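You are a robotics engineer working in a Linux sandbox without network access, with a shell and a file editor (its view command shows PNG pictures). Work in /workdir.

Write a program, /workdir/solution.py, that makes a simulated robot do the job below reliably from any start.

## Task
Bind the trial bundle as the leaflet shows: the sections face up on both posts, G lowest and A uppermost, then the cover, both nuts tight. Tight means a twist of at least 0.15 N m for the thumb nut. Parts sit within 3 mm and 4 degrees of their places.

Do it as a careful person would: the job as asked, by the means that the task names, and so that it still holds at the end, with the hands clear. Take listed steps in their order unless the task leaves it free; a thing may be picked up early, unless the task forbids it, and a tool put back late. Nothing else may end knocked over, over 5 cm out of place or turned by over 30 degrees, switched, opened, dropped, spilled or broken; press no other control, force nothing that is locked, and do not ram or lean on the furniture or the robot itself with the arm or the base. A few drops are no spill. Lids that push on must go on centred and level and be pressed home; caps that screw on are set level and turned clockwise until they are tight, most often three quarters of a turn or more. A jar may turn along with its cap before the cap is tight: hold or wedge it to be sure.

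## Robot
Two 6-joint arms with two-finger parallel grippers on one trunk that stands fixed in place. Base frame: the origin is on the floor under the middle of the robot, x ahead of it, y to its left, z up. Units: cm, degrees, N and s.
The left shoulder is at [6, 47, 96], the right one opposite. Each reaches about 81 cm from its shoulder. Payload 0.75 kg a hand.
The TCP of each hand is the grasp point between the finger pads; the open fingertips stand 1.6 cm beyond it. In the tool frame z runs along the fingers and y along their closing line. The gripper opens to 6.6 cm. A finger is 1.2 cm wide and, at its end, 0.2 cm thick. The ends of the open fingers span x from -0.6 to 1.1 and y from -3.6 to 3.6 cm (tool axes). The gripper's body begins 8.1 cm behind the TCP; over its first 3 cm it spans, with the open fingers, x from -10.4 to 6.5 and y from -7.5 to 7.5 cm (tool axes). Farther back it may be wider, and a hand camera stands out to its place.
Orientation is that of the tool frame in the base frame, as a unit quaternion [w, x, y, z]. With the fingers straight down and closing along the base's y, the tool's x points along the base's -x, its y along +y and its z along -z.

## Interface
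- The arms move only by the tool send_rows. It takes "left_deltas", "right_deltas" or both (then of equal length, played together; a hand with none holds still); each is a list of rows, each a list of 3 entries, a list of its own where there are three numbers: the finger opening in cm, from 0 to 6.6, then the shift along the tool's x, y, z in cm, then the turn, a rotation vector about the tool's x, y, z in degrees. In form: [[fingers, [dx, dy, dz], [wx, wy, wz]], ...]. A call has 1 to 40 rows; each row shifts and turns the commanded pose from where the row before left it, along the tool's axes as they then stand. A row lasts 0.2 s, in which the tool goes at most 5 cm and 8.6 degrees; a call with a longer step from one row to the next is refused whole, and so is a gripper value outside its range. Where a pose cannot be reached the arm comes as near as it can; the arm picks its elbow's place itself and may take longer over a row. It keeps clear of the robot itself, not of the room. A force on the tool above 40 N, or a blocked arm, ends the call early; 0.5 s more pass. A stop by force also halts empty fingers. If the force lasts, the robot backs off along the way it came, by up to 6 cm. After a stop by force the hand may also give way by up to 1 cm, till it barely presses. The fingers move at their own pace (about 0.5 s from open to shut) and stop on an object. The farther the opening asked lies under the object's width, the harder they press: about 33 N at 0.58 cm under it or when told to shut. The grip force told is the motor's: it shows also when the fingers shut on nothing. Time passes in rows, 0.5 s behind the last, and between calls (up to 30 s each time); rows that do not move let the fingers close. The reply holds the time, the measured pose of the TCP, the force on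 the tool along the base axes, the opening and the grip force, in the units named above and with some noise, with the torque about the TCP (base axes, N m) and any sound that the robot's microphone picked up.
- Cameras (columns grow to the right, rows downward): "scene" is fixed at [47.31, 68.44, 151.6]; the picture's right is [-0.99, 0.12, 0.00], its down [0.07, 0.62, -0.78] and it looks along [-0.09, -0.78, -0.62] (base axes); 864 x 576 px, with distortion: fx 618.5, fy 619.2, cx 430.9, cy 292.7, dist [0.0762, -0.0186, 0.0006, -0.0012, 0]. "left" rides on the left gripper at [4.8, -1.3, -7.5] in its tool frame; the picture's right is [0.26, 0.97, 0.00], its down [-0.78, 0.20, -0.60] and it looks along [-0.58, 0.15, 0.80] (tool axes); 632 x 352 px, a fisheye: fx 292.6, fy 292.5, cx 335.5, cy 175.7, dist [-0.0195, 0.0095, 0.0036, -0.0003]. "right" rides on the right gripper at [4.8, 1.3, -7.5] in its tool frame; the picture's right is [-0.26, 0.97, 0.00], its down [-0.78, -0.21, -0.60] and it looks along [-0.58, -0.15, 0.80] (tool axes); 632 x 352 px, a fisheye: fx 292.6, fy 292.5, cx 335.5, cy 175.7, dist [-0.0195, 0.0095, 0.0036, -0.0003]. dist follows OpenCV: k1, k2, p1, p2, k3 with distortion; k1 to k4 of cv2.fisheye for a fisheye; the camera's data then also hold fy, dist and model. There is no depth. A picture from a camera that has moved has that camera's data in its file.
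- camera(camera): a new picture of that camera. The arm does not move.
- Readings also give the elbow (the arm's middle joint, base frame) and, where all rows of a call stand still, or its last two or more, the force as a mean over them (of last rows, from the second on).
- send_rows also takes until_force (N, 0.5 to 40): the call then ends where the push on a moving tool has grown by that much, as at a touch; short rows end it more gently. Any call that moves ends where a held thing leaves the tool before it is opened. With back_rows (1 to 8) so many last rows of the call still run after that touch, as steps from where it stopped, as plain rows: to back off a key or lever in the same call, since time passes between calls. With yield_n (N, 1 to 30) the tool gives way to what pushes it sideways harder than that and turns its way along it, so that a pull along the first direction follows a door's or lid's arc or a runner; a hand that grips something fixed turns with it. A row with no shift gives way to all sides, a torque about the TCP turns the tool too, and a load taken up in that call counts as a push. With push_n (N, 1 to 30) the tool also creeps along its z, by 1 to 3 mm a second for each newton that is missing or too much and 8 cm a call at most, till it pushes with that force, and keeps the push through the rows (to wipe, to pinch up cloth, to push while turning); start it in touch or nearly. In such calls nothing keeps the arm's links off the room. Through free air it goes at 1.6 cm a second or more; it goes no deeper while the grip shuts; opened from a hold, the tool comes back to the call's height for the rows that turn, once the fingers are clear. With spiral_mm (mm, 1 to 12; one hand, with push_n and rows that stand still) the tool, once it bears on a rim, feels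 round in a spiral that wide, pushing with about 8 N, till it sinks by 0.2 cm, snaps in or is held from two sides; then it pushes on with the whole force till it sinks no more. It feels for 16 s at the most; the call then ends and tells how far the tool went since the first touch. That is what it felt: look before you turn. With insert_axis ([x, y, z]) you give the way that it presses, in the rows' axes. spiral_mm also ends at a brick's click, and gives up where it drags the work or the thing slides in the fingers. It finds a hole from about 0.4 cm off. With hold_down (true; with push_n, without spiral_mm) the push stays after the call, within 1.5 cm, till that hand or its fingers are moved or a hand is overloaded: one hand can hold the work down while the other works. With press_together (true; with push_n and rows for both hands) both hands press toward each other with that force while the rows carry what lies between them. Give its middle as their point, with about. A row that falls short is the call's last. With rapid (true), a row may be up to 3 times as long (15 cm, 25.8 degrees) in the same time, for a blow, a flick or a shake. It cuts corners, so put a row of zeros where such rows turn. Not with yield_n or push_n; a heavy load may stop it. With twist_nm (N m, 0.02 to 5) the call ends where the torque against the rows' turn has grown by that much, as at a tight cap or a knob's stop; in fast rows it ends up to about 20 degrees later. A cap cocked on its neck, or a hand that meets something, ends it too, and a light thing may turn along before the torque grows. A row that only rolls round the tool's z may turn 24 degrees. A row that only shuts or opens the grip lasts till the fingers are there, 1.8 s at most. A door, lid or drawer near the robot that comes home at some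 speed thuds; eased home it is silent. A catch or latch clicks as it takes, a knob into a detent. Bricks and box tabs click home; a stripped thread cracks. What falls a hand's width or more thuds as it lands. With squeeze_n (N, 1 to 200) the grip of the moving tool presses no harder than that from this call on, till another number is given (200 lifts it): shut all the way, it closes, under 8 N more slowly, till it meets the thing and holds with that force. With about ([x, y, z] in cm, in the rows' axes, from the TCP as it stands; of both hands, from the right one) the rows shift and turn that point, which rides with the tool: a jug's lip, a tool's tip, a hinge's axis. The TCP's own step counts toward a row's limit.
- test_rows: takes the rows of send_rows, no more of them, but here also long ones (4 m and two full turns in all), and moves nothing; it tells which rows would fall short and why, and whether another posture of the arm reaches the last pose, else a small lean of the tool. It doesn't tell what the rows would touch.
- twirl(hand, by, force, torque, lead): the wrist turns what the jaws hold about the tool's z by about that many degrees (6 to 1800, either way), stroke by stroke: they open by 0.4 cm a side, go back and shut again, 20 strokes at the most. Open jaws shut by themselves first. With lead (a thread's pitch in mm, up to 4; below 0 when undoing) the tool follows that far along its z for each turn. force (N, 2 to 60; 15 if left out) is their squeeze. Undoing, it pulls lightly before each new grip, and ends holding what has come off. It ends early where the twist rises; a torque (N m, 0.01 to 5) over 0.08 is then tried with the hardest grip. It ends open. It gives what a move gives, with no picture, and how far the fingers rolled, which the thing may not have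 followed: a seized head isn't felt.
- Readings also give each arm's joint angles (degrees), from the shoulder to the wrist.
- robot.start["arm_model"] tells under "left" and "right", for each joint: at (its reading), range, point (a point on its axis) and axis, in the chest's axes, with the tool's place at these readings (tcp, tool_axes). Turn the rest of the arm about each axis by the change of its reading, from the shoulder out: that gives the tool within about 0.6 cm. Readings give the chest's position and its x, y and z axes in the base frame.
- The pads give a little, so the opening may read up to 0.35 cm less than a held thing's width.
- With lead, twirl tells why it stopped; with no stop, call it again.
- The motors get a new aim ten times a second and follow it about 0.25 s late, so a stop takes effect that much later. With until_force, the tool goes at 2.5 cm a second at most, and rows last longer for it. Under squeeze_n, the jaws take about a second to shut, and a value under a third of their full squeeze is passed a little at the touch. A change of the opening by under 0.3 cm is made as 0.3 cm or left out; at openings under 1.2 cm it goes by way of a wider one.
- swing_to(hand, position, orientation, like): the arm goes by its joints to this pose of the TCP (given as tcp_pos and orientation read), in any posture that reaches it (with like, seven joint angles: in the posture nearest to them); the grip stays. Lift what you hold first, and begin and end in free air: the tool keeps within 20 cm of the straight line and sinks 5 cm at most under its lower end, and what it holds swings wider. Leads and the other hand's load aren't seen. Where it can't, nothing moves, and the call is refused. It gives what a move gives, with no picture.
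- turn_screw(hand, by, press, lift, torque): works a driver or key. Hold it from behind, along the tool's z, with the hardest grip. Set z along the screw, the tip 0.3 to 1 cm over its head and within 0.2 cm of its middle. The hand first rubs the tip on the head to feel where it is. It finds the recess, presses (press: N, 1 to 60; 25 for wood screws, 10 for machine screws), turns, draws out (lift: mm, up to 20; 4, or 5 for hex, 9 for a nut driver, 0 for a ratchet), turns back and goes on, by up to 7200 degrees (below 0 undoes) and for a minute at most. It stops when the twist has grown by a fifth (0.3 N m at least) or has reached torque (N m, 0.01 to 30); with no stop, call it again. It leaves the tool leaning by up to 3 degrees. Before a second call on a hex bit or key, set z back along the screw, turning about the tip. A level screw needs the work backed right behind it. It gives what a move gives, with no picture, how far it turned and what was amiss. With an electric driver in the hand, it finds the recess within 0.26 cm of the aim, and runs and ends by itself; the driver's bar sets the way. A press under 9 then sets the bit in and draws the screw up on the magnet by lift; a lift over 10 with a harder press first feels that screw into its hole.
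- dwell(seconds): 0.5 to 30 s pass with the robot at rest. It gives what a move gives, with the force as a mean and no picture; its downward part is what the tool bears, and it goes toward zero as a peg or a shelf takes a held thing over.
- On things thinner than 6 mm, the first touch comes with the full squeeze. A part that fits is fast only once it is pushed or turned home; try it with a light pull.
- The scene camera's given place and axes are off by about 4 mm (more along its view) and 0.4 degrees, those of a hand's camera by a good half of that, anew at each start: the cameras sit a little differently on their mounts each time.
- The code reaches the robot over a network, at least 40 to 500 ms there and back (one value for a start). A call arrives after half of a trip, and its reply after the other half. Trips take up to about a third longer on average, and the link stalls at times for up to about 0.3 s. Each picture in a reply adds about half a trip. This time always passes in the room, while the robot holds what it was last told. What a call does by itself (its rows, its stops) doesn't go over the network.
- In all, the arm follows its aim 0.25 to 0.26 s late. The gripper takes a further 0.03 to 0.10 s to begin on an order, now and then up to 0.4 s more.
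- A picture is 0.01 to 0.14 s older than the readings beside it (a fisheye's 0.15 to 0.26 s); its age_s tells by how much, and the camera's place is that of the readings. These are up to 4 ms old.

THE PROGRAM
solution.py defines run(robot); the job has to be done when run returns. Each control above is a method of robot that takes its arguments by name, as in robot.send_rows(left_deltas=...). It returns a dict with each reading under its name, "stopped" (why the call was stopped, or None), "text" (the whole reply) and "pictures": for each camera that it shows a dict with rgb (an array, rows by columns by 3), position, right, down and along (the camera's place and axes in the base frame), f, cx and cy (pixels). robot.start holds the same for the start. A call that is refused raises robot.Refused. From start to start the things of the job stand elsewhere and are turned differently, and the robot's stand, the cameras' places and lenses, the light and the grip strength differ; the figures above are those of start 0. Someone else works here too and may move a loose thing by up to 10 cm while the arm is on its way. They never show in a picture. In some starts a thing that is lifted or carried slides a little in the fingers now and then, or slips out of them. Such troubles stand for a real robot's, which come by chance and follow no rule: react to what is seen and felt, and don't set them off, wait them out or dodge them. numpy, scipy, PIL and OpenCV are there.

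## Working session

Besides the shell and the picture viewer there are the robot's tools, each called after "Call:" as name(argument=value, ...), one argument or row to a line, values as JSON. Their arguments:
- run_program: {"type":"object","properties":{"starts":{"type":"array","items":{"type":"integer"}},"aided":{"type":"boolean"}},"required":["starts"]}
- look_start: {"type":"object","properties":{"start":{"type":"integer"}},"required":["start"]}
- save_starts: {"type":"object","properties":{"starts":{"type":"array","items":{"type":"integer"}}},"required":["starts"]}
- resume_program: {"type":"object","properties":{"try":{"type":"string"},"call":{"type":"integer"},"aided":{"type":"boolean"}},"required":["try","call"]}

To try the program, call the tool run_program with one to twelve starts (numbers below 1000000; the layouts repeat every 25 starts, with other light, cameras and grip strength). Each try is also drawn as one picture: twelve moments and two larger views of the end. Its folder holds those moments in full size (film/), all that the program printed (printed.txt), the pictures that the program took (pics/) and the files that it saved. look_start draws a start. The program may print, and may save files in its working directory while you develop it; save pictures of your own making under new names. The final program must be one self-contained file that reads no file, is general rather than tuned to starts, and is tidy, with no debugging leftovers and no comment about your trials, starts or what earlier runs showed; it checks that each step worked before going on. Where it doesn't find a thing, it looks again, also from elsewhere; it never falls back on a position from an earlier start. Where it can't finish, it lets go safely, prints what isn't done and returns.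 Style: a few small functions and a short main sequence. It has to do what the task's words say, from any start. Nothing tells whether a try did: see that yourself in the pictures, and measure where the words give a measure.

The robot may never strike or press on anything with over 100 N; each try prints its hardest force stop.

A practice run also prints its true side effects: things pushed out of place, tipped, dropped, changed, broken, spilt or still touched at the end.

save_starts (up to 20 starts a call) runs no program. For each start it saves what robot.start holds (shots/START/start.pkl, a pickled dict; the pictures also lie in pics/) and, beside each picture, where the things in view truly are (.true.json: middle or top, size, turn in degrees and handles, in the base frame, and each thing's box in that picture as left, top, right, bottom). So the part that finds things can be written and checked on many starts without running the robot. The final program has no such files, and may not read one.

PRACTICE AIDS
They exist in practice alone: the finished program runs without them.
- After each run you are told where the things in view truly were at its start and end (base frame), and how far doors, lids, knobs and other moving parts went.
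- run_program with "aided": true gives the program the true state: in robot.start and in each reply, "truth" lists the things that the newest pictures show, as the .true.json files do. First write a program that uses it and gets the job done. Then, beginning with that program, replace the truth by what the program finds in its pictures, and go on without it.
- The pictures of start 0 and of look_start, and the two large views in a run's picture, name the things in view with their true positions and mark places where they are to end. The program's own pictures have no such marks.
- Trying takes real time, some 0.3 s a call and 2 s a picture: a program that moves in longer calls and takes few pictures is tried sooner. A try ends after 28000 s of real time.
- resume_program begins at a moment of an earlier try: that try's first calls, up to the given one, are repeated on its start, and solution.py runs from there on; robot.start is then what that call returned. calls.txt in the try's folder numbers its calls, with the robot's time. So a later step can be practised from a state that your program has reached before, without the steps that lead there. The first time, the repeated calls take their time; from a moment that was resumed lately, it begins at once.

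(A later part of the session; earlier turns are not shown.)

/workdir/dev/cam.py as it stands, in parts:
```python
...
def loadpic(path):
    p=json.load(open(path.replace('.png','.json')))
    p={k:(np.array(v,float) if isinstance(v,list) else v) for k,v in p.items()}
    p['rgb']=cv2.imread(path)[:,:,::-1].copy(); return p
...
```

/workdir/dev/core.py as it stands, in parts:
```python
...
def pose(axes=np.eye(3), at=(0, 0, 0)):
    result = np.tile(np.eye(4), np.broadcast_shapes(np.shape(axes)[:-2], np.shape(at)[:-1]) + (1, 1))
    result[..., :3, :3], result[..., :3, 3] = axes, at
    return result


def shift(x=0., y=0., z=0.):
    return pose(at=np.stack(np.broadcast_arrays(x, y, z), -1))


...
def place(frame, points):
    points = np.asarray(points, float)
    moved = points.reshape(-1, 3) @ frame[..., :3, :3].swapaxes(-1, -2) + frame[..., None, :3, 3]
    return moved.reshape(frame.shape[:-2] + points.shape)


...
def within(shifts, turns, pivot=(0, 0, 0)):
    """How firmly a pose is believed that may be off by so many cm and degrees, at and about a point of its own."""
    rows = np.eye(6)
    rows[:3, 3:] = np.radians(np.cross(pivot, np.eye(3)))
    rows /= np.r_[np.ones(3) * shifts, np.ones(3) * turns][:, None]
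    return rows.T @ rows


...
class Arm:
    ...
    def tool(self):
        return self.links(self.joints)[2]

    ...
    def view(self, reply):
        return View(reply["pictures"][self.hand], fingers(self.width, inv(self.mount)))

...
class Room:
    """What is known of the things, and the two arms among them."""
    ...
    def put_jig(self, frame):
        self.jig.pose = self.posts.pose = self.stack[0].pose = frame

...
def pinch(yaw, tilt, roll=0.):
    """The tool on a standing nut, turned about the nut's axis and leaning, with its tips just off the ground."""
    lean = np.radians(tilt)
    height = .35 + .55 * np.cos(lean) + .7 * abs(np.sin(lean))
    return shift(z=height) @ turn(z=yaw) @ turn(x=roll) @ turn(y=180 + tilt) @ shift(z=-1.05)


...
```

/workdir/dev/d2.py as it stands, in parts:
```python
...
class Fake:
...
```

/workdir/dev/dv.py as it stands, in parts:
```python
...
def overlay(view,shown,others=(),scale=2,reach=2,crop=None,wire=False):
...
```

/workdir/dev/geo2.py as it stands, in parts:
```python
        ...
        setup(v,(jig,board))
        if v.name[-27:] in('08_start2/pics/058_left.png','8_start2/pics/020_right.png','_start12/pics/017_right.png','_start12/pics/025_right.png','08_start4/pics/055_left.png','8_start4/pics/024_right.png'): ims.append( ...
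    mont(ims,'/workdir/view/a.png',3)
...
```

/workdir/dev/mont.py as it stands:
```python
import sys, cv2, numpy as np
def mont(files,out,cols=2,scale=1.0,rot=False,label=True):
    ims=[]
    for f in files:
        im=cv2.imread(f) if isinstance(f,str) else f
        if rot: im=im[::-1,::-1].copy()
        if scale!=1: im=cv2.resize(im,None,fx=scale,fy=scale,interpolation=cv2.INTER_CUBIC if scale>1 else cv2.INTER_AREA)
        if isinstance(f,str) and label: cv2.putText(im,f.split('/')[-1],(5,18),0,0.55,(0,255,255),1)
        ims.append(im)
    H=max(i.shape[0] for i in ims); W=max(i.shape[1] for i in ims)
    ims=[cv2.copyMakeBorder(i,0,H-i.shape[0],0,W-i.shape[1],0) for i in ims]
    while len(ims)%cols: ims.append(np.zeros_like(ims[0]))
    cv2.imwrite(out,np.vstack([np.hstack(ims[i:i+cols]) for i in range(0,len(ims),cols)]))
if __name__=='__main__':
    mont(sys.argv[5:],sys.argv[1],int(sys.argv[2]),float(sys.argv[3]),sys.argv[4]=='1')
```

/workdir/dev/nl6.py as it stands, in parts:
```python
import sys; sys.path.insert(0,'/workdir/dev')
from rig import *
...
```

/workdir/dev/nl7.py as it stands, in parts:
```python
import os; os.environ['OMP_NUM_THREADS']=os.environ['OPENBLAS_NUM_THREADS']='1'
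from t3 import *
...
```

Call:
resume_program(
  try="runs/053_start604",
  call=741,
  aided=true,
)

```text
start 604: the program ran to its end; ended at 1492 s after 16 calls; force stops 0; side effects: tb nut1 is still touched; picture: runs/055_start604/film.png
truly, at the start (base frame, cm): costs section middle [44.4, 4.7, 83.5], turned -145.0 degrees; exhibits section middle [52.2, -45.3, 83.5], turned -35.0 degrees; letters section middle [38.1, 13.7, 83.5], turned -145.0 degrees; reports section middle [45.9, -54.3, 83.5], turned -35.0 degrees; statements section middle [47.6, 0.2, 83.5], turned -145.0 degrees; orders section middle [49.1, -49.8, 83.5], turned -35.0 degrees; pleadings section middle [41.3, 9.2, 83.5], turned -145.0 degrees; front cover middle [42.7, -58.8, 83.1], turned -35.0 degrees; thumb nut middle [31.6, -11.5, 74.6], turned -71.0 degrees; thumb nut middle [29.5, -24.7, 74.6], turned 165.0 degrees; paper sorter middle [47.5, -52.0, 76.5], turned -125.0 degrees; paper sorter middle [42.8, 7.0, 76.5], turned -55.0 degrees
truly, at the end (base frame, cm): costs section middle [42.7, -20.2, 80.5], turned -90.0 degrees; exhibits section middle [42.7, -20.2, 81.0], turned -90.0 degrees; letters section middle [42.7, -20.1, 81.6], turned -90.0 degrees; reports section middle [42.7, -20.1, 82.2], turned -90.0 degrees; statements section middle [42.7, -20.2, 82.8], turned -90.0 degrees; orders section middle [42.7, -20.1, 83.4], turned -90.0 degrees; pleadings section middle [42.7, -20.1, 83.8], turned -90.0 degrees; front cover middle [43.4, -20.2, 84.2], turned -89.0 degrees; thumb nut middle [49.6, -24.1, 85.0], turned -113.0 degrees; thumb nut middle [49.6, -16.1, 85.4], turned -172.0 degrees; back board middle [43.4, -20.1, 82.7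], turned -90.0 degrees; leaflet middle [73.8, -21.6, 87.3], turned -87.0 degrees; paper sorter middle [42.8, 7.0, 76.5], turned -55.0 degrees; paper sorter middle [47.5, -52.1, 76.5], turned -125.0 degrees
start [49.85, -16.06, 86.09] [-2.0, -0.9, 4.7] 2.03 23.7  [('front', [43.5, -20.1, 84.2], 0), ('thumb', [49.7, -24.0, 84.9], 0), ('thumb', [49.7, -16.0, 85.4], 0)]
sync [49.72, -16.09, 86.14] [-0.5, -0.8, -4.5] 2.05 24.5  [('front', [43.4, -20.2, 84.2], 0), ('thumb', [49.6, -24.1, 85.0], 0), ('thumb', [49.6, -16.1, 85.5], 0)]
weak [49.71, -16.11, 86.14] [-0.4, 0.3, 0.8] 2.11 2.4  [('front', [43.4, -20.2, 84.2], 0), ('thumb', [49.6, -24.1, 84.9], 0), ('thumb', [49.6, -16.1, 85.4], 0)]
up [49.43, -16.29, 86.31] [-4.7, -3.2, -2.5] 2.11 2.6  [('front', [43.4, -20.2, 84.2], 0), ('thumb', [49.6, -24.1, 84.9], 0), ('thumb', [49.6, -16.1, 85.4], 0)]
up [49.32, -16.35, 86.47] [-3.5, -2.3, -4.0] 2.11 2.1  [('front', [43.4, -20.2, 84.2], 0), ('thumb', [49.6, -24.1, 84.9], 0), ('thumb', [49.6, -16.1, 85.4], 0)]
up [49.22, -16.36, 86.81] [-3.8, -2.1, -4.8] 2.11 2.3  [('front', [43.4, -20.2, 84.2], 0), ('thumb', [49.6, -24.1, 84.9], 0), ('thumb', [49.6, -16.1, 85.4], 0)]
up [49.2, -16.4, 87.16] [-1.4, 0.0, -5.3] 2.11 1.8  [('front', [43.4, -20.2, 84.2], 0), ('thumb', [49.6, -24.1, 84.9], 0), ('thumb', [49.6, -16.1, 85.4], 0)]
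hard [49.19, -16.4, 87.18] [-0.9, -0.5, -8.3] 2.03 21.8  [('front', [43.4, -20.2, 84.2], 0), ('thumb', [49.6, -24.1, 85.0], 0), ('thumb', [49.6, -16.1, 85.4], 0)]
```

```bash
cd /workdir; ls runs/053_start601/pics/*_right.png | sed 's/.*\///; s/_right.png//' | tr '\n' ' '; F=$(ls runs/053_start601/pics/*_right.png | tail -20 | head -12); python3 dev/mont.py view/a.png 3 .8 0 $F
```

```text
000 032 038 044 049 065 123 195 251 316 370 436 509 561 567 578 582 596 600 610 624 628 638 649 653 664 675 688 695 708 715 732 847 851 855 860 864 868 873 877 881 885 891 895 899 903 
```

View /workdir/view/a.png

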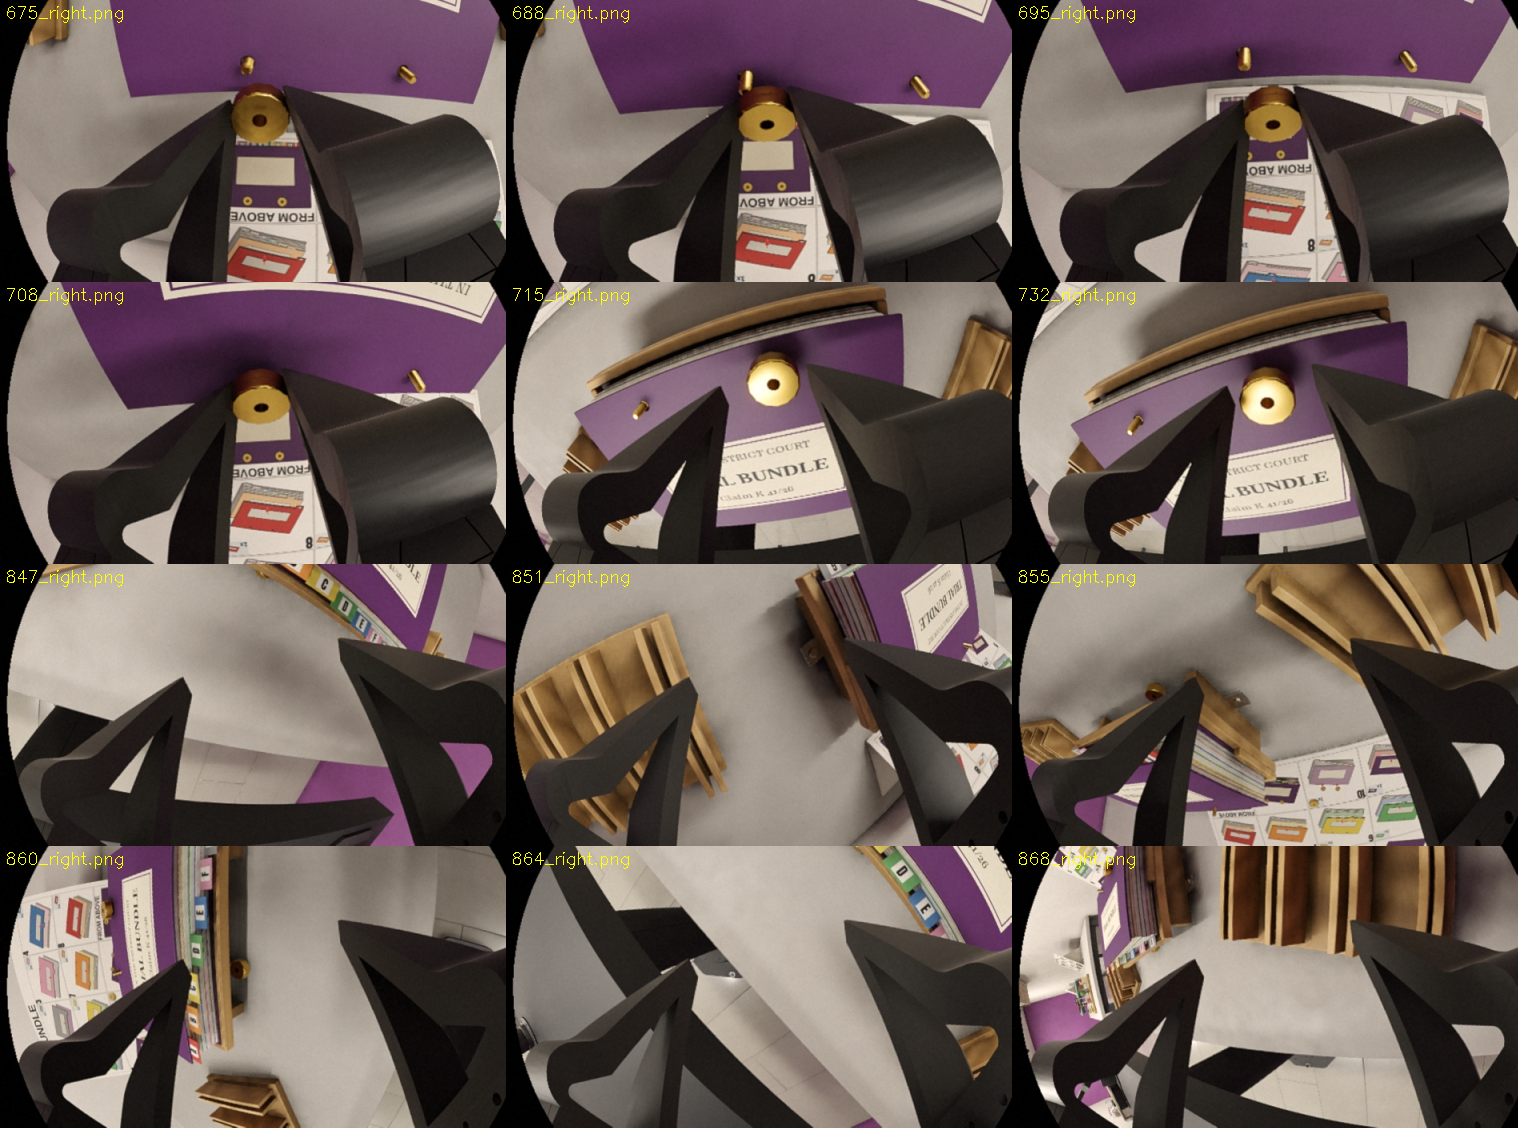

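```bash
cd /workdir; python3 dev/mont.py view/a.png 3 .8 0 runs/053_start601/pics/{561,567,578,582,596,600,610,624,628,638,649,664}_right.png
```

```text
(no output)
```

View /workdir/view/a.png

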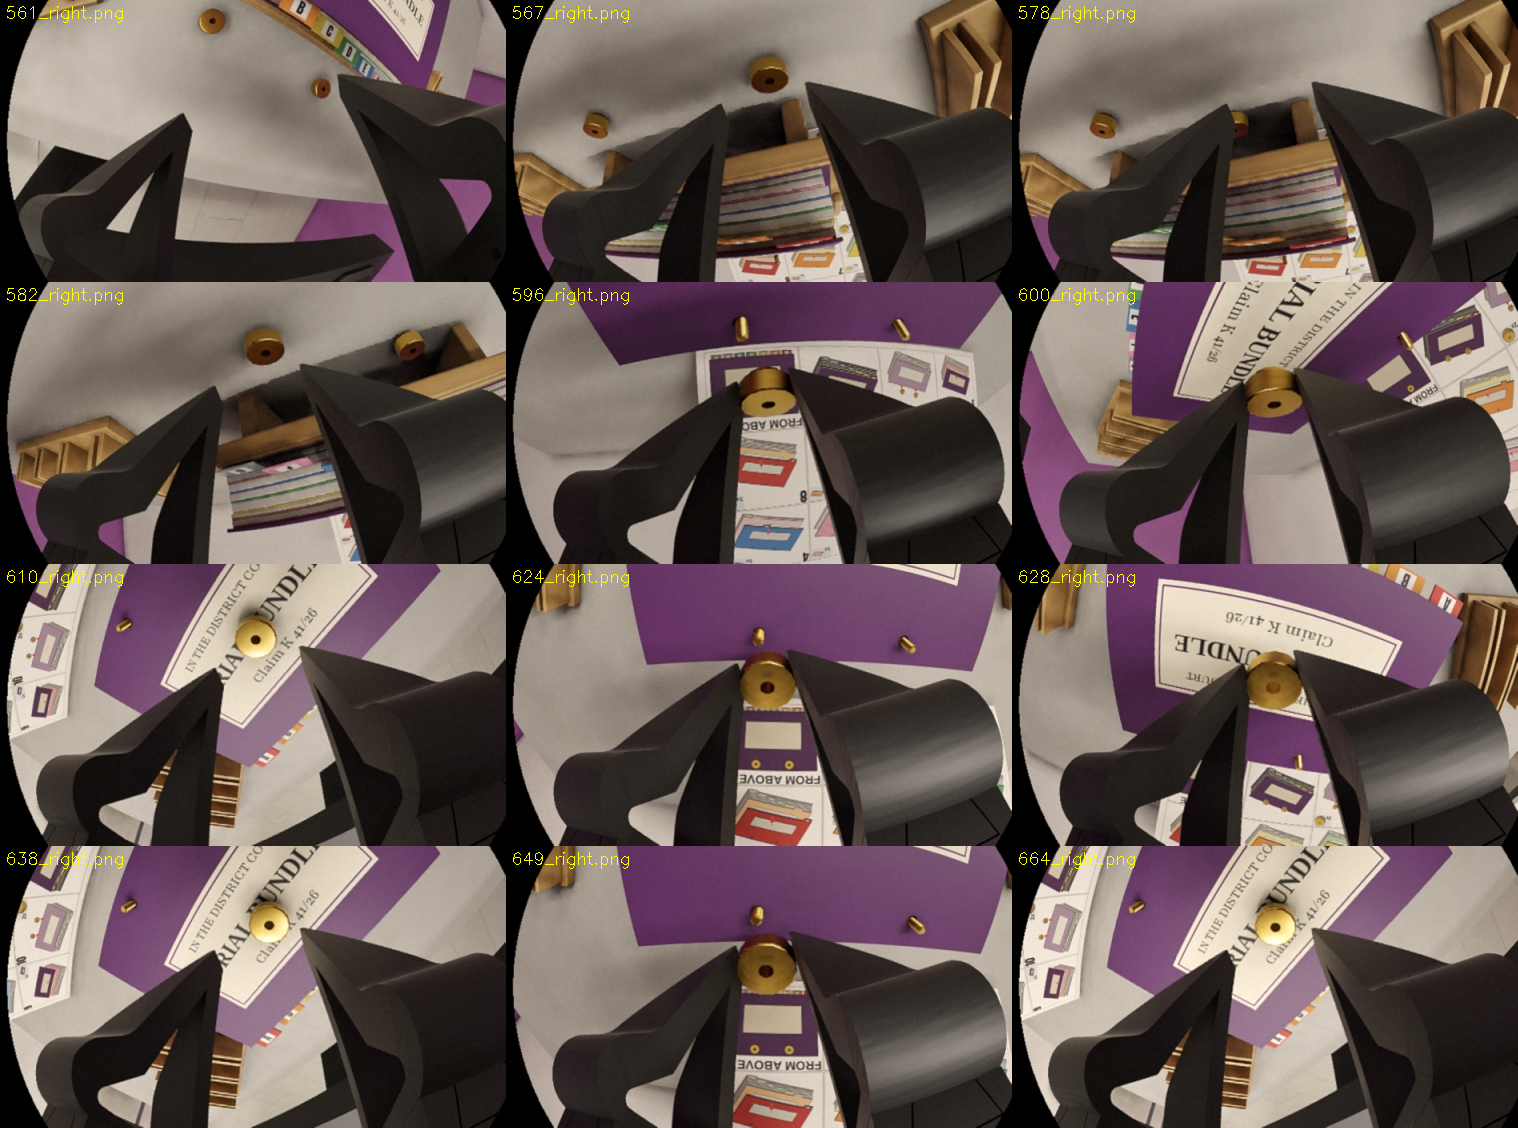

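```bash
cd /workdir; cat dev/cam.py | head -14; cat > dev/hn1.py <<'E'
import os; os.environ['OMP_NUM_THREADS']=os.environ['OPENBLAS_NUM_THREADS']='1'
import sys; sys.path.insert(0,'/workdir/dev')
from rig import *
core.print=lambda *a:None
I=[]
for s,ns in (601,(596,624,649,675,688,708)),(604,(789,801)):
    room=Room(Fake(s)); arm=room.right; arm.width=2.1; room.put_jig(shift(200,0,0))
    for n in ns:
        v=arm.view({'pictures':{'right':loadpic(f'/workdir/runs/053_start{s}/pics/{n}_right.png')}}); tool=v.pose@inv(arm.mount)
        fr=[tool@shift(x,0,z)@inv(pinch(0,t)) for x in(-.5,0,.5) for z in(-1,-.5,0,.5) for t in(-50,-35,-20,0,20,35)]
        N=[Nut(f) for f in fr]
        for e in N: e.met=fit(v,[e],{e:within((.4,.3,.4),(3,10,.1),DISC*Z)},[],(8,6,4,3,2,2))[0]
        b=max(N,key=lambda e:e.met@(2,-1)); h=inv(tool)@b.pose@shift(z=DISC)
        print(s,n,b.met,h[:3,3],np.degrees(np.arctan2(h[0,2],-h[2,2])).round(),h[1,2].round(2),'tool tilt',np.degrees(np.arcsin(tool[2,0])).round())
        I.append(overlay(v,[b],[],scale=3,crop=(place(b.pose,.7*Z),170)))
cv2.imwrite('/workdir/view/a.png',np.vstack([np.hstack(I[:4]),np.hstack(I[4:8])]))
E
python3 dev/hn1.py
```

```text
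import numpy as np, cv2, json
from scipy.spatial.transform import Rotation as Rot
def loadpic(path):
    p=json.load(open(path.replace('.png','.json')))
    p={k:(np.array(v,float) if isinstance(v,list) else v) for k,v in p.items()}
    p['rgb']=cv2.imread(path)[:,:,::-1].copy(); return p
def campose(p):
    T=np.eye(4); R=np.array([p['right'],p['down'],p['along']]).T
    T[:3,:3]=Rot.from_matrix(R).as_matrix(); T[:3,3]=p['position']; return T
def proj_c(p,X):
    d=p['dist']
    if p['model']=='fisheye':
        r=np.hypot(X[...,0],X[...,1])+1e-9; t=np.arctan2(r,X[...,2]); t2=t*t
        k=t*(1+t2*(d[0]+t2*(d[1]+t2*(d[2]+t2*d[3]))))/r
601 596 [38 41] [ 0.29 -0.16  0.61] -30.0 0.0 tool tilt -28.0
601 624 [30 37] [ 0.13 -0.18  0.51] 1.0 0.0 tool tilt 0.0
601 649 [31 39] [ 0.25 -0.19  0.24] 1.0 0.01 tool tilt 0.0
601 675 [32 41] [ 0.46 -0.15  0.15] 4.0 0.01 tool tilt 0.0
601 688 [30 36] [ 0.46 -0.14  0.13] -19.0 -0.0 tool tilt -11.0
601 708 [31 33] [ 0.39 -0.14  0.18] -21.0 -0.0 tool tilt -19.0
604 789 [40 41] [0.16 0.05 1.47] -7.0 0.0 tool tilt -6.0
604 801 [40 43] [0.44 0.07 0.6 ] -12.0 -0.0 tool tilt -9.0
```

View /workdir/view/a.png

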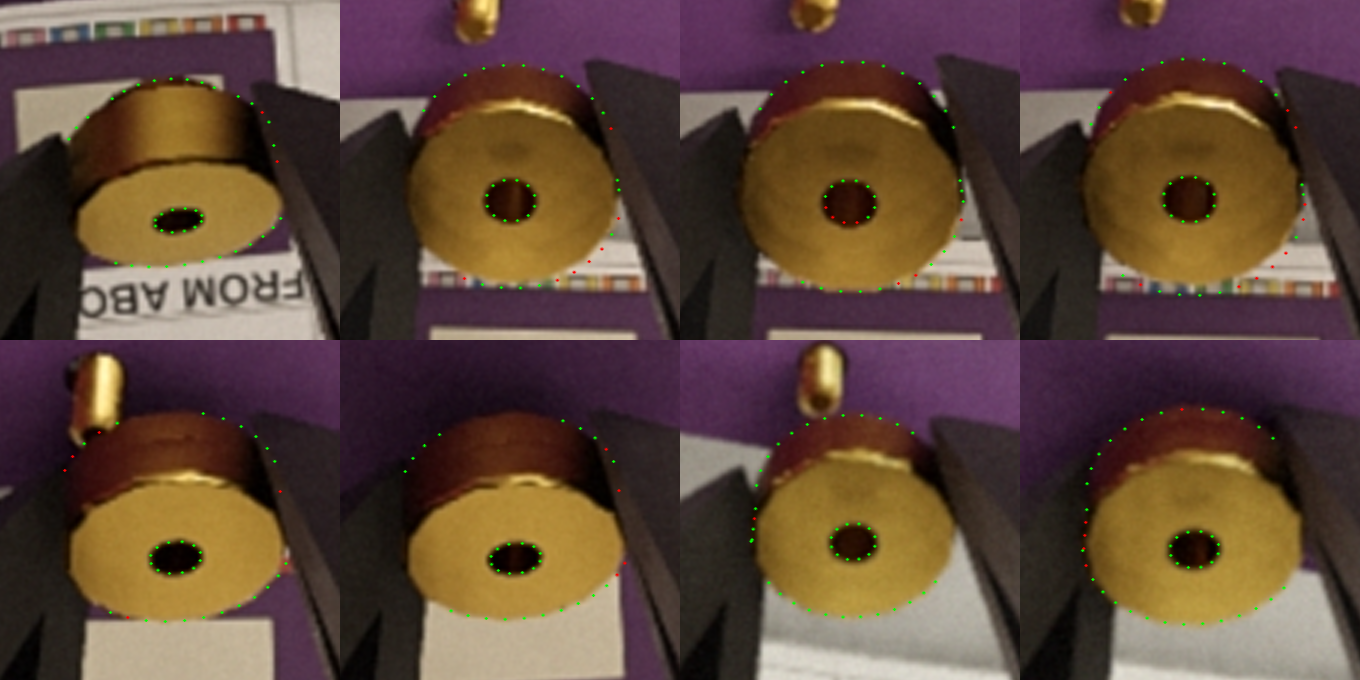

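```bash
cd /workdir && ls src dev && wc -l src/* && cat src/80_nuts.py
```

```text
dev:
__pycache__
b1.py
b2.py
build.sh
c1.py
c2.py
cam.py
col2.py
colstat.py
core.py
core_old.py
creep.py
d2.py
drops.py
dry.py
dry2.py
ds1.py
dv.py
ed.py
err1.py
err2.py
f.sh
feas.py
final.py
fing.py
geo1.py
geo2.py
geo3.py
geo4.py
hn1.py
id1.py
j1.py
j2.py
j3.py
k1.py
kin.py
layouts.py
lg1.py
lib0.py
lk.py
lk2.py
mont.py
n1.py
n10.py
n11.py
n2.py
n3.py
n4.py
n5.py
n6.py
n7.py
n8.py
n9.py
nl1.py
nl2.py
nl3.py
nl4.py
nl5.py
nl6.py
nl7.py
o1.py
p1.py
p2.py
pp1.py
r.sh
rep.py
rig.py
s1.py
s2.py
se1.py
se2.py
se3.py
sheet.py
slips.py
so1.py
so2.py
sol_main.py
sw1.py
t1.py
t10.py
t11.py
t12.py
t13.py
t14.py
t15.py
t16.py
t17.py
t18.py
t19.py
t2.py
t20.py
t21.py
t22.py
t3.py
t4.py
t5.py
t6.py
t7.py
t8.py
t9.py
th1.py
th2.py
th3.py
tn.py
topdown.py
tq.py
tq2.py
truths.py
u1.py
up1.py
wo.py

src:
00_head.py
10_space.py
20_things.py
30_vision.py
40_arm.py
50_room.py
60_survey.py
70_plates.py
80_nuts.py
90_main.py
   14 src/00_head.py
   79 src/10_space.py
  129 src/20_things.py
  199 src/30_vision.py
  228 src/40_arm.py
  172 src/50_room.py
  148 src/60_survey.py
  330 src/70_plates.py
  385 src/80_nuts.py
   35 src/90_main.py
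 1719 total
# ---------------------------------------------------------------- the nuts

NUT_OPENING = 3.5
HANDY = 1.5  # the greatest effort at which a nut is brought to its post
TIGHT = .15  # N m
RUN_DOWN = 1950  # a nut turns freely by at least so many degrees before it meets the cover
KEPT_OUT = Body([box((-40, 18.6), (-90, 90), (78, 84.2))])
# The parts of the table round the jig that are searched for nuts, one after another.
LOOKOUTS = [[(-20, -14), (-19, 0), (-20, 14)], [(-14, -16), (-6, -16), (1, -16)], [(-14, 16), (-6, 16), (1, 16)],
            [(-16, -8), (-16, 0), (-16, 8)], [(-28, -12), (-28, 0), (-28, 12)],
            [(-25, -25), (-10, -25)], [(-25, 25), (-10, 25)]]


def pinch(yaw, tilt, roll=0.):
    """The tool on a standing nut, turned about the nut's axis and leaning, with its tips just off the ground."""
    lean = np.radians(tilt)
    height = .35 + .55 * np.cos(lean) + .7 * abs(np.sin(lean))
    return shift(z=height) @ turn(z=yaw) @ turn(x=roll) @ turn(y=180 + tilt) @ shift(z=-1.05)


def effort(arm, joints):
    """A cost for fine work, which a stretched arm does badly."""
    return arm.strain(joints) + ((52 - joints[..., 2]) / 14).clip(0) ** 2


def room_around(room, arm, tools):
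    """How far a hand at these poses stays from all but the ground under its fingertips, and how far it is read
    to stay from the zone round the stand that the controller keeps it out of."""
    joints = arm.solve(tools).reshape(-1, 6)
    others = [body for body in room.obstacles(arm) if body is not room.table and body.pose is not room.jig.pose]
    hand = outline(gripper(NUT_OPENING))
    upper = place(tools.reshape(-1, 4, 4), hand[hand[:, 2] < -2])
    read = place(links(arm.shoulder, arm.side, joints - arm.errors[:6])[2], hand)
    clear = np.c_[gaps(arm, joints, others, NUT_OPENING), distances(upper, [room.table, room.bundle()]),
                  distances(read, [KEPT_OUT])]
    return clear.min(-1).reshape(tools.shape[:-2])


def spot_nuts(room, view):
    """The places, on the table or on the cover, where the picture shows small brass discs."""
    xs, ys = np.arange(-38, 9, .25), spread(42, .25)
    feet = grid(xs, ys, [TABLE - BOARD])
    feet[(abs(feet[:, 0] + 6.2) < 7.7) & (abs(feet[:, 1]) < 10.8), 2] = room.height
    feet = place(room.jig.pose, feet).reshape(len(xs), len(ys), 3)
    points = feet + .8 * Z
    sight = unit(points - view.pose[:3, 3])
    side = unit(np.cross(Z, sight))
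    ways = [np.cos(angle) * side + np.sin(angle) * np.cross(sight, side) for angle in np.radians(np.arange(0, 360, 45))]
    red, green, blue = cv2.split(cv2.GaussianBlur(view.rgb, (0, 0), 1))
    brass = (9 * (3 * green - red - 2 * blue) / (red + green + blue + .03) - 1.25).clip(0, 1)
    inside, around = (np.mean([sample(brass, view.project(points + radius * way)) for way in ways], axis=0)
                      for radius in (.6, 1.7))
    score = cv2.GaussianBlur(inside - 1.3 * around, (0, 0), 1)
    peaks = np.flatnonzero((score == cv2.dilate(score, np.ones((13, 13)))) & (score > .2))
    peaks = peaks[np.argsort(-score.flat[peaks])]
    feet, points, sight = (each.reshape(-1, 3)[peaks] for each in (feet, points, sight))
    screens = [room.bundle(), *room.sorters, *room.furniture()]
    taken = [Nut(room.jig.pose @ shift(*post + z * Z)) for post in POSTS for z in (room.height, POST_TOP - .5)]
    shown = view.sees(points, screens) & view.clear(points + 5 * sight, taken) if len(peaks) else []
    print("spots", score.flat[peaks][shown], feet[shown].ravel())
    return [shift(*foot) for foot in feet[shown][:4]]


def see_nut(room, view, frames, doubt):
    """The nut that fits a picture best, starting from each of these poses, of which the first is the likeliest.
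    None if the fit is poor."""
    nuts, screens = [Nut(frame) for frame in frames], [room.bundle(), room.stand, *room.sorters]
    for nut in nuts:
        nut.met = fit(view, [nut], {nut: doubt}, screens, (8, 6, 4, 3, 2, 2))[0]
    best = max(nuts, key=lambda nut: nut.met @ (2, -1) + 5 * (nut is nuts[0]))
    print("nut", nuts.index(best), best.met, best.pose[:3, 3], best.pose[:3, 2]) if best.pose[2, 2] > .5 else 0
    return best if matched(best.met, 16, .6) else None


def nuts_in(room, view, axis=Z):
    """The loose nuts that a picture shows, each in the stance that fits best; in doubt, with the given axis."""
    for foot in spot_nuts(room, view):
        nuts = []
        for stance in STANCES:
            up, steps = abs(stance[2, :3]), (0, -.4, .4, -.8, .8) if stance[2, 2] > .5 else (0, -.5, .5)
            starts = shift(*grid(steps, steps).T) @ foot @ stance
            nuts.append(see_nut(room, view, starts, within(.6 - .45 * up, .5 + 25 * up)))
        if any(nuts):
            print("stance", [int(nut.met @ (2, -1)) if nut else 0 for nut in nuts])
            yield max(filter(None, nuts), key=lambda nut: nut.met @ (2, -1) + 5 * (nut.pose[:3, 2] @ axis > .9))


def find_nut(room):
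    arm, tried = room.right, []
    park(room, room.left)
    arm.grip(6.6)
    for spots in LOOKOUTS * 2:
        ghosts = [Nut(room.jig.pose @ shift(x, y, TABLE - BOARD)) for x, y in spots]
        screens = [room.bundle(), room.stand, *room.sorters]
        tried.append(viewpoint(room, arm, ghosts, 24, tried, screens=screens, cone=50))
        travel(room, arm, tried[-1])
        view = arm.look()
        if register(room, exact := copy(view), 3, room.bound):
            arm.calibrate(view := exact)
        for nut in nuts_in(room, view):
            return Nut(nut.foot)
    raise Unfinished("a nut is not found")


def placings(arm, tools, frame):
    """For each way of holding a nut: the best turn at which to bring it to that frame, and what this costs."""
    frames = frame @ turn(z=np.arange(0, 360, 15))
    joints = arm.solve(frames[:, None] @ tools)
    costs = effort(arm, joints) + abs(joints[..., 5]) / 300
    return frames[costs.argmin(0)], costs.min(0)


def plan_pinch(room, arm, nut, post):
    """The pose of an arm's tool on a loose nut that leaves most room and, if it can, also suits the post; and its cost.
    A nut that has fallen over is taken across its disc, and as far as may be from its top."""
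    random, most, axis = np.random.default_rng(0), np.array([np.inf, 52, 10]), nut.pose[:3, 2]
    cases = random.uniform([0, -50, -10], [360, 50, 10], (2500, 3))
    cases[:, 2] *= random.random(2500) ** 3
    for scale in 6, 3, 1.5, .7, 0:
        tools = pinch(*cases.T)
        poses = nut.foot @ tools @ APPROACH
        clear = room_around(room, arm, poses).min(0)
        costs = (effort(arm, arm.solve(poses)).max(0) + 2 * (1.8 - clear).clip(0) ** 2 - 20 * clear.clip(None, 0)
                 + abs(cases[:, 2]) / 6 + abs(cases[:, 1]) / 60
                 + (placings(arm, tools, post)[1].clip(0, HANDY) if arm is room.right else 2.5))
        if axis[2] < .5:
            costs += 15 * abs(tools[:, :3, 1] @ axis) + 10 * (tools[:, :3, 2] @ axis + 1.4 * axis[2] + .8)
        best = np.argsort(costs)[:30]
        cases = np.r_[cases[best], cases[best].repeat(10, 0) + random.normal(0, scale, (300, 3))].clip(-most, most)
    print("pinch", arm.hand, cases[0], clear[best[0]], costs[best[0]], arm.solve(poses[0, best[0]]))
    return costs[best[0]], arm, tools[best[0]]


def squared(tool, nut):
    """How a nut lies in the hand once the pads have centred it and squared it up."""
    seen = inv(tool) @ nut.pose @ shift(z=DISC)
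    return shift(seen[0, 3], 0, seen[2, 3]) @ turn(y=np.degrees(np.arctan2(seen[0, 2], seen[2, 2]))) @ shift(z=-DISC)


def slide(room, sorter, way):
    """Take an empty sorter by the walls of a middle slot and slide it along the table."""
    arm = room.left if sorter.pose[1, 3] > room.jig.pose[1, 3] else room.right
    slot, yaw, tilt = grid((-2.75, 2.75), (0, 180), spread(30, 10)).T
    tools = sorter.pose @ shift(0, slot, 3.2) @ pinch(yaw, tilt)
    tool = tools[np.argmin(effort(arm, arm.solve(np.array([tools, shift(*way) @ tools]))).sum(0) + abs(tilt) / 60)]
    park(room, room.other(arm))
    travel(room, arm, arm.solve(tool @ APPROACH[-1, 0]))
    arm.grip(4.4)
    arm.close_in(tool, 2, .4)
    arm.grip(0, 15)
    print("slide", arm.width, way)
    if arm.width > 1:
        arm.glide(shift(*way + .2 * Z) @ tool, .3)
        sorter.move(shift(*way))
        sorter.aside = sorter.aside + way
    arm.grip(4.4)
    arm.glide(arm.tool @ APPROACH[-1, 0])
    park(room, arm)


def choose_pinch(room, nut, post):
    """The arm that takes a nut and its tool's pose on it: the right one, unless the left gets at it much better.
    A sorter that is in the way of both is slid aside."""
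    for _ in range(3):
        plans = [plan_pinch(room, room.right, nut, post)]
        if plans[0][0] > 4:
            park(room, room.right)
            plans.append(plan_pinch(room, room.left, nut, post))
        cost, arm, tool = min(plans, key=lambda plan: plan[0])
        near = [sorter for sorter in room.sorters
                if distances(nut.pose[None, :3, 3], [sorter]) < 8 and not sorter.aside.any()]
        if cost < 8 or not near:
            break
        slide(room, near[0], 8 * unit((near[0].pose - nut.pose)[:3, 3] * [1, 1, 0]))
    if cost > 40:
        raise Unfinished("no hand can get at a nut")
    park(room, room.other(arm))
    return arm, tool


def pick_nut(room, nut, post):
    """Take a nut up, from its last known place if there is one; give the arm and the pose of its tool on the nut."""
    for attempt in range(8):
        aimed = nut or find_nut(room)
        arm, tool = choose_pinch(room, aimed, post)
        travel(room, arm, arm.solve(aimed.foot @ tool @ APPROACH[-1, 0]))
        arm.grip(NUT_OPENING)
        seen = nuts_in(room, arm.look(), aimed.pose[:3, 2])
        nut = min(seen, key=lambda each: norm(each.foot - aimed.foot), default=None)
        if not nut or norm(nut.foot - aimed.foot) > 1.5 or nut.pose[:3, 2] @ aimed.pose[:3, 2] < .97:
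            continue
        if arm.close_in(nut.foot @ tool, 1.5) < .35 + .1 * attempt:
            arm.grip(0)
        print("grip", arm.width, twist(inv(nut.foot @ tool) @ arm.tool))
        if abs(arm.width - 2 * NUT_RADIUS) < .4:
            arm.held, arm.in_hand = copy(nut), squared(arm.tool, nut)
        else:
            arm.grip(NUT_OPENING)
        with suppress(Dropped):
            arm.glide(shift(z=.5) @ arm.tool @ APPROACH[-1, 0], .4)
        if arm.held:
            return arm, tool
    raise Unfinished("a nut can't be taken up")


def see_held_nut(room, arm, view):
    slips = about(arm.tool @ shift(z=1.05), (0, -.35, .35), [0], (0, -.35, .35), [0], (0, -12, 12, -24, 24), [0])
    if seen := see_nut(room, view, slips @ arm.held.pose, within((.15, .1, .15), (2, 6, .1), DISC * Z)):
        arm.held.pose, arm.in_hand = seen.pose, inv(arm.tool) @ seen.pose
    return seen


def release_nut(arm):
    arm.held = None
    arm.grip(NUT_OPENING)
    arm.glide(arm.tool @ APPROACH[-1, 0])


def resting_place(room, arm):
    """Where a hand can stand its nut so that the right one gets at it with ease: on the cover or before the jig.
    A nut that had fallen over is turned as far as may be, so that it topples upright."""
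    spots = [[-8, 0, room.height]] if arm is room.right else grid((-28, -25, -22), spread(21, 3), [TABLE - BOARD])
    leans = [inv(Nut(lean).foot) @ lean for lean in turn(y=spread(100 * (arm.held.pose[2, 2] < .5), 10))]
    frames = room.jig.pose @ shift(*np.transpose(spots))[:, None] @ turn(z=np.arange(0, 360, 15))
    frames = (frames[:, :, None] @ leans).reshape(-1, 4, 4)
    frames = frames[np.argsort(effort(arm, arm.solve(frames @ inv(arm.in_hand))))[:1500]]
    tools, crowding = frames @ inv(arm.in_hand), [room.stand, *room.sorters]
    clear = room_around(room, arm, tools)
    costs = effort(arm, arm.solve(tools)) + (2 - clear).clip(0) ** 2 + 20 * (.5 - clear).clip(0) - 10 * frames[:, 2, 2]
    costs += (9 - distances(frames[:, None, :3, 3] + 5 * Z, crowding).min(-1)).clip(0) / 2
    i = np.argmin(costs + norm(frames[:, :3, 3] - room.right.shoulder[:3, 3], axis=1) / 20)  # dbg
    print("rest", frames[i, :3, 2], tools[i, :3, 2], clear[i], arm.solve(tools[i]))
    return frames[np.argmin(costs + norm(frames[:, :3, 3] - room.right.shoulder[:3, 3], axis=1) / 20)]


def rest_nut(room, arm):
    """Stand the held nut down, to take it anew from there."""
    nut, frame = arm.held, resting_place(room, arm)
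    travel(room, arm, arm.solve(shift(z=3) @ frame @ inv(arm.in_hand)))
    see_held_nut(room, arm, arm.look())
    arm.settle(shift(z=.3) @ frame @ inv(arm.in_hand), .4, point=arm.in_hand[:3, 3])
    arm.glide(shift(z=frame[2, 3] - .1 - nut.pose[2, 3]) @ arm.tool, .07)
    release_nut(arm)
    park(room, room.left)
    return Nut(Nut(frame).foot)


def sight_post(room, view, post, others):
    """Where a post's tip is for the right arm, from a picture of its own camera."""
    tries = []
    for start in shift(*grid((0, -.6, .6), (0, -.6, .6)).T):
        moved, cover, posts = copy(view), copy(room.stack[-1]), copy(room.posts)
        moved.pose = start @ view.pose
        free = {moved: within(.5, 1, place(inv(view.pose), post[:3, 3])),
                cover: within((.1, .1, .03), .3), posts: within((.1, .1, .01), .2)}
        met = fit(moved, [cover, posts, room.jig], free, [*others, *room.bound], (14, 14, 10, 8, 6, 4, 3, 2))
        seen = place(view.pose @ inv(moved.pose) @ posts.pose @ inv(room.posts.pose), post[:3, 3])
        tries.append(((1, 3, 0) @ met @ (2, -1), seen))
        if matched(met[0], 40, .65) and matched(met[1], 10, .75):
            break
    print("post", len(tries), met.ravel(), max(tries, key=lambda entry: entry[0])[1] - post[:3, 3])
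    return max(tries, key=lambda entry: entry[0])[1]


def seat_nut(room, post):
    """Put the held nut on a post by sight and let go of it; tell whether it went on."""
    arm, nut = room.right, room.right.held
    for attempt in range(3):
        (frame,), (cost,) = placings(arm, inv(arm.in_hand)[None], post)
        if attempt and cost > HANDY:
            break
        tool = frame @ inv(arm.in_hand)
        travel(room, arm, arm.solve(shift(z=4) @ tool))
        arm.glide(shift(*Z - unit(tool[:3, 0] * [1, 1, 0])) @ tool)
        view = arm.look()
        if not see_held_nut(room, arm, view) or (attempt and nut.pose[2, 2] < np.cos(np.radians(7))):
            break
        tip = sight_post(room, view, post, [nut])
        arm.settle(pose(frame[:3, :3], tip + .45 * Z) @ inv(arm.in_hand), .07, point=arm.in_hand[:3, 3])
        arm.glide(shift(z=tip[2] - .8 - nut.pose[2, 3]) @ arm.tool, .07)
        arm.rub_down(8)
        seen = see_held_nut(room, arm, arm.look())
        off = nut.pose[:3, 3] - tip
        print("seat", off)
        if seen and off[2] < -.53 and norm(off[:2]) < .8:
            release_nut(arm)
            return True
        arm.glide(shift(z=2) @ arm.tool, .2)
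    return False


def plan_strokes(room, foot):
    """The tool's poses on a nut, 5 degrees apart, in the longest clockwise stroke that needs little lean."""
    arm, yaws, best = room.right, np.arange(720, 0, -5), (0,)
    for tilt in np.arange(0, -45, -4):
        tools = foot @ pinch(yaws, tilt)
        good = (effort(arm, arm.solve(tools)) < .5) & (room_around(room, arm, tools) > 1.2)
        for run in np.split(np.arange(len(yaws)), np.flatnonzero(np.diff(good)) + 1):
            if good[run[0]] and min(len(run), 60) + tilt / 5 > best[0]:
                best = min(len(run), 60) + tilt / 5, pinch(yaws[run[:60]], tilt)
                plan = tilt, yaws[run[:60]][[0, -1]]  # dbg
    if not best[0]:
        raise Unfinished("the right hand can't turn a nut on its post")
    print("strokes", *plan)
    return best[1]


def stroke(arm, tools, careful_from):
    """Turn the gripped nut through these poses; from the given one on in short steps, till it is well tight or the
    pads slip. Give how many poses were passed, the greatest twist felt, and whether the pads slipped."""
    done, felt, narrowest, across = 0, 0, arm.width, (inv(tools[0]) @ arm.tool)[0, 3]
    while done < len(tools) - 1:
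        path = tools[done + 1:max(done + 3, careful_from) + 1]
        went, done = arm.follow(arm.solve(path)), done + len(path)
        felt = max(felt, arm.reply["right_torque"] @ arm.told[:3, 2] / arm.told[2, 2])
        now = arm.reply["right_torque"] @ arm.told[:3, 2] / arm.told[2, 2]  # dbg
        drift, narrowest = (inv(tools[done]) @ arm.tool)[0, 3] - across, min(narrowest, arm.width)
        slipped = not went or abs(drift) > .55 or arm.width > narrowest + .08 or arm.width < 1.92
        LOG.append(f"{5 * done}:{now:.2f}/{drift:.1f}/{arm.width}")
        if slipped or felt > well_tight(tools[0]):
            break
    return done, felt, slipped


def well_tight(tool):
    """The twist to be felt on a tight nut: more with a leaning tool, which also feels other loads."""
    return 2 * TIGHT + .1 * norm(tool[:2, 2])


def find_on_post(room, post, tool, turned):
    """Look at the nut on a post, turned on by so many degrees; give where it will stand once it is tight, or None."""
    arm, sunk = room.right, .45 * min(1, turned / RUN_DOWN)
    starts = shift(*grid((0, -.4, .4), (0, -.4, .4), [-.65 - sunk]).T) @ post
    travel(room, arm, arm.solve(shift(z=2.8) @ post @ tool))
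    arm.glide(shift(z=.8) @ post @ tool)
    if nut := see_nut(room, arm.look(), starts, within(.4, .5)):
        return shift(*nut.pose[:3, 3] - (.45 - sunk) * Z)


def screw_down(room, post):
    """Turn a nut clockwise, stroke by stroke, till it is well tight or the hardest grip can do no more,
    and a new grip soon finds the same. Tell whether it got tight."""
    arm, seat, turned, tight = room.right, shift(z=room.height - POST_TOP) @ post, 0, False
    tools = plan_strokes(room, seat)
    for _ in range(4):
        foot = find_on_post(room, post, tools[0], turned)
        while foot is not None and turned < 2 * RUN_DOWN:
            arm.settle(foot @ tools[0], .25)
            arm.grip(0)
            if abs(arm.width - 2 * NUT_RADIUS) > .4:
                break
            pressed = shift(z=-.3 * (turned < RUN_DOWN / 3)) @ foot  # till the thread has taken
            done, felt, slipped = stroke(arm, pressed @ tools, 0 if tight else (RUN_DOWN - turned) // 5)
            turned += 5 * done
            was_tight, tight = tight, felt > (TIGHT if slipped else well_tight(tools[0]))
            print("stroke", turned, *LOG, "SLIP" * bool(slipped))
            LOG.clear()
            if tight and was_tight and 5 * done <= 90 and turned > RUN_DOWN:
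                room.bound.append(Nut(seat))
                release_nut(arm)
                return True
            arm.grip(NUT_OPENING)
            arm.follow(arm.solve(shift(z=1.5) @ foot @ tools[done::-1]))
        release_nut(arm)
    return False


def bind(room, post):
    """Put a nut on the post whose tip has this pose, and tighten it."""
    nut = None
    for _ in range(10):
        try:
            arm, tool = pick_nut(room, nut, post)
            handy = abs(tool[2, 1]) < .07 and tool[2, 2] < -.85 and placings(arm, tool[None], post)[1][0] < HANDY
            if not (arm is room.right and arm.held.pose[2, 2] > .5 and (nut or handy) and seat_nut(room, post)):
                nut = rest_nut(room, arm)
            elif screw_down(room, post):
                return
            else:
                nut = None
        except Dropped:
            nut = None
    raise Unfinished("a nut is not tight")
```

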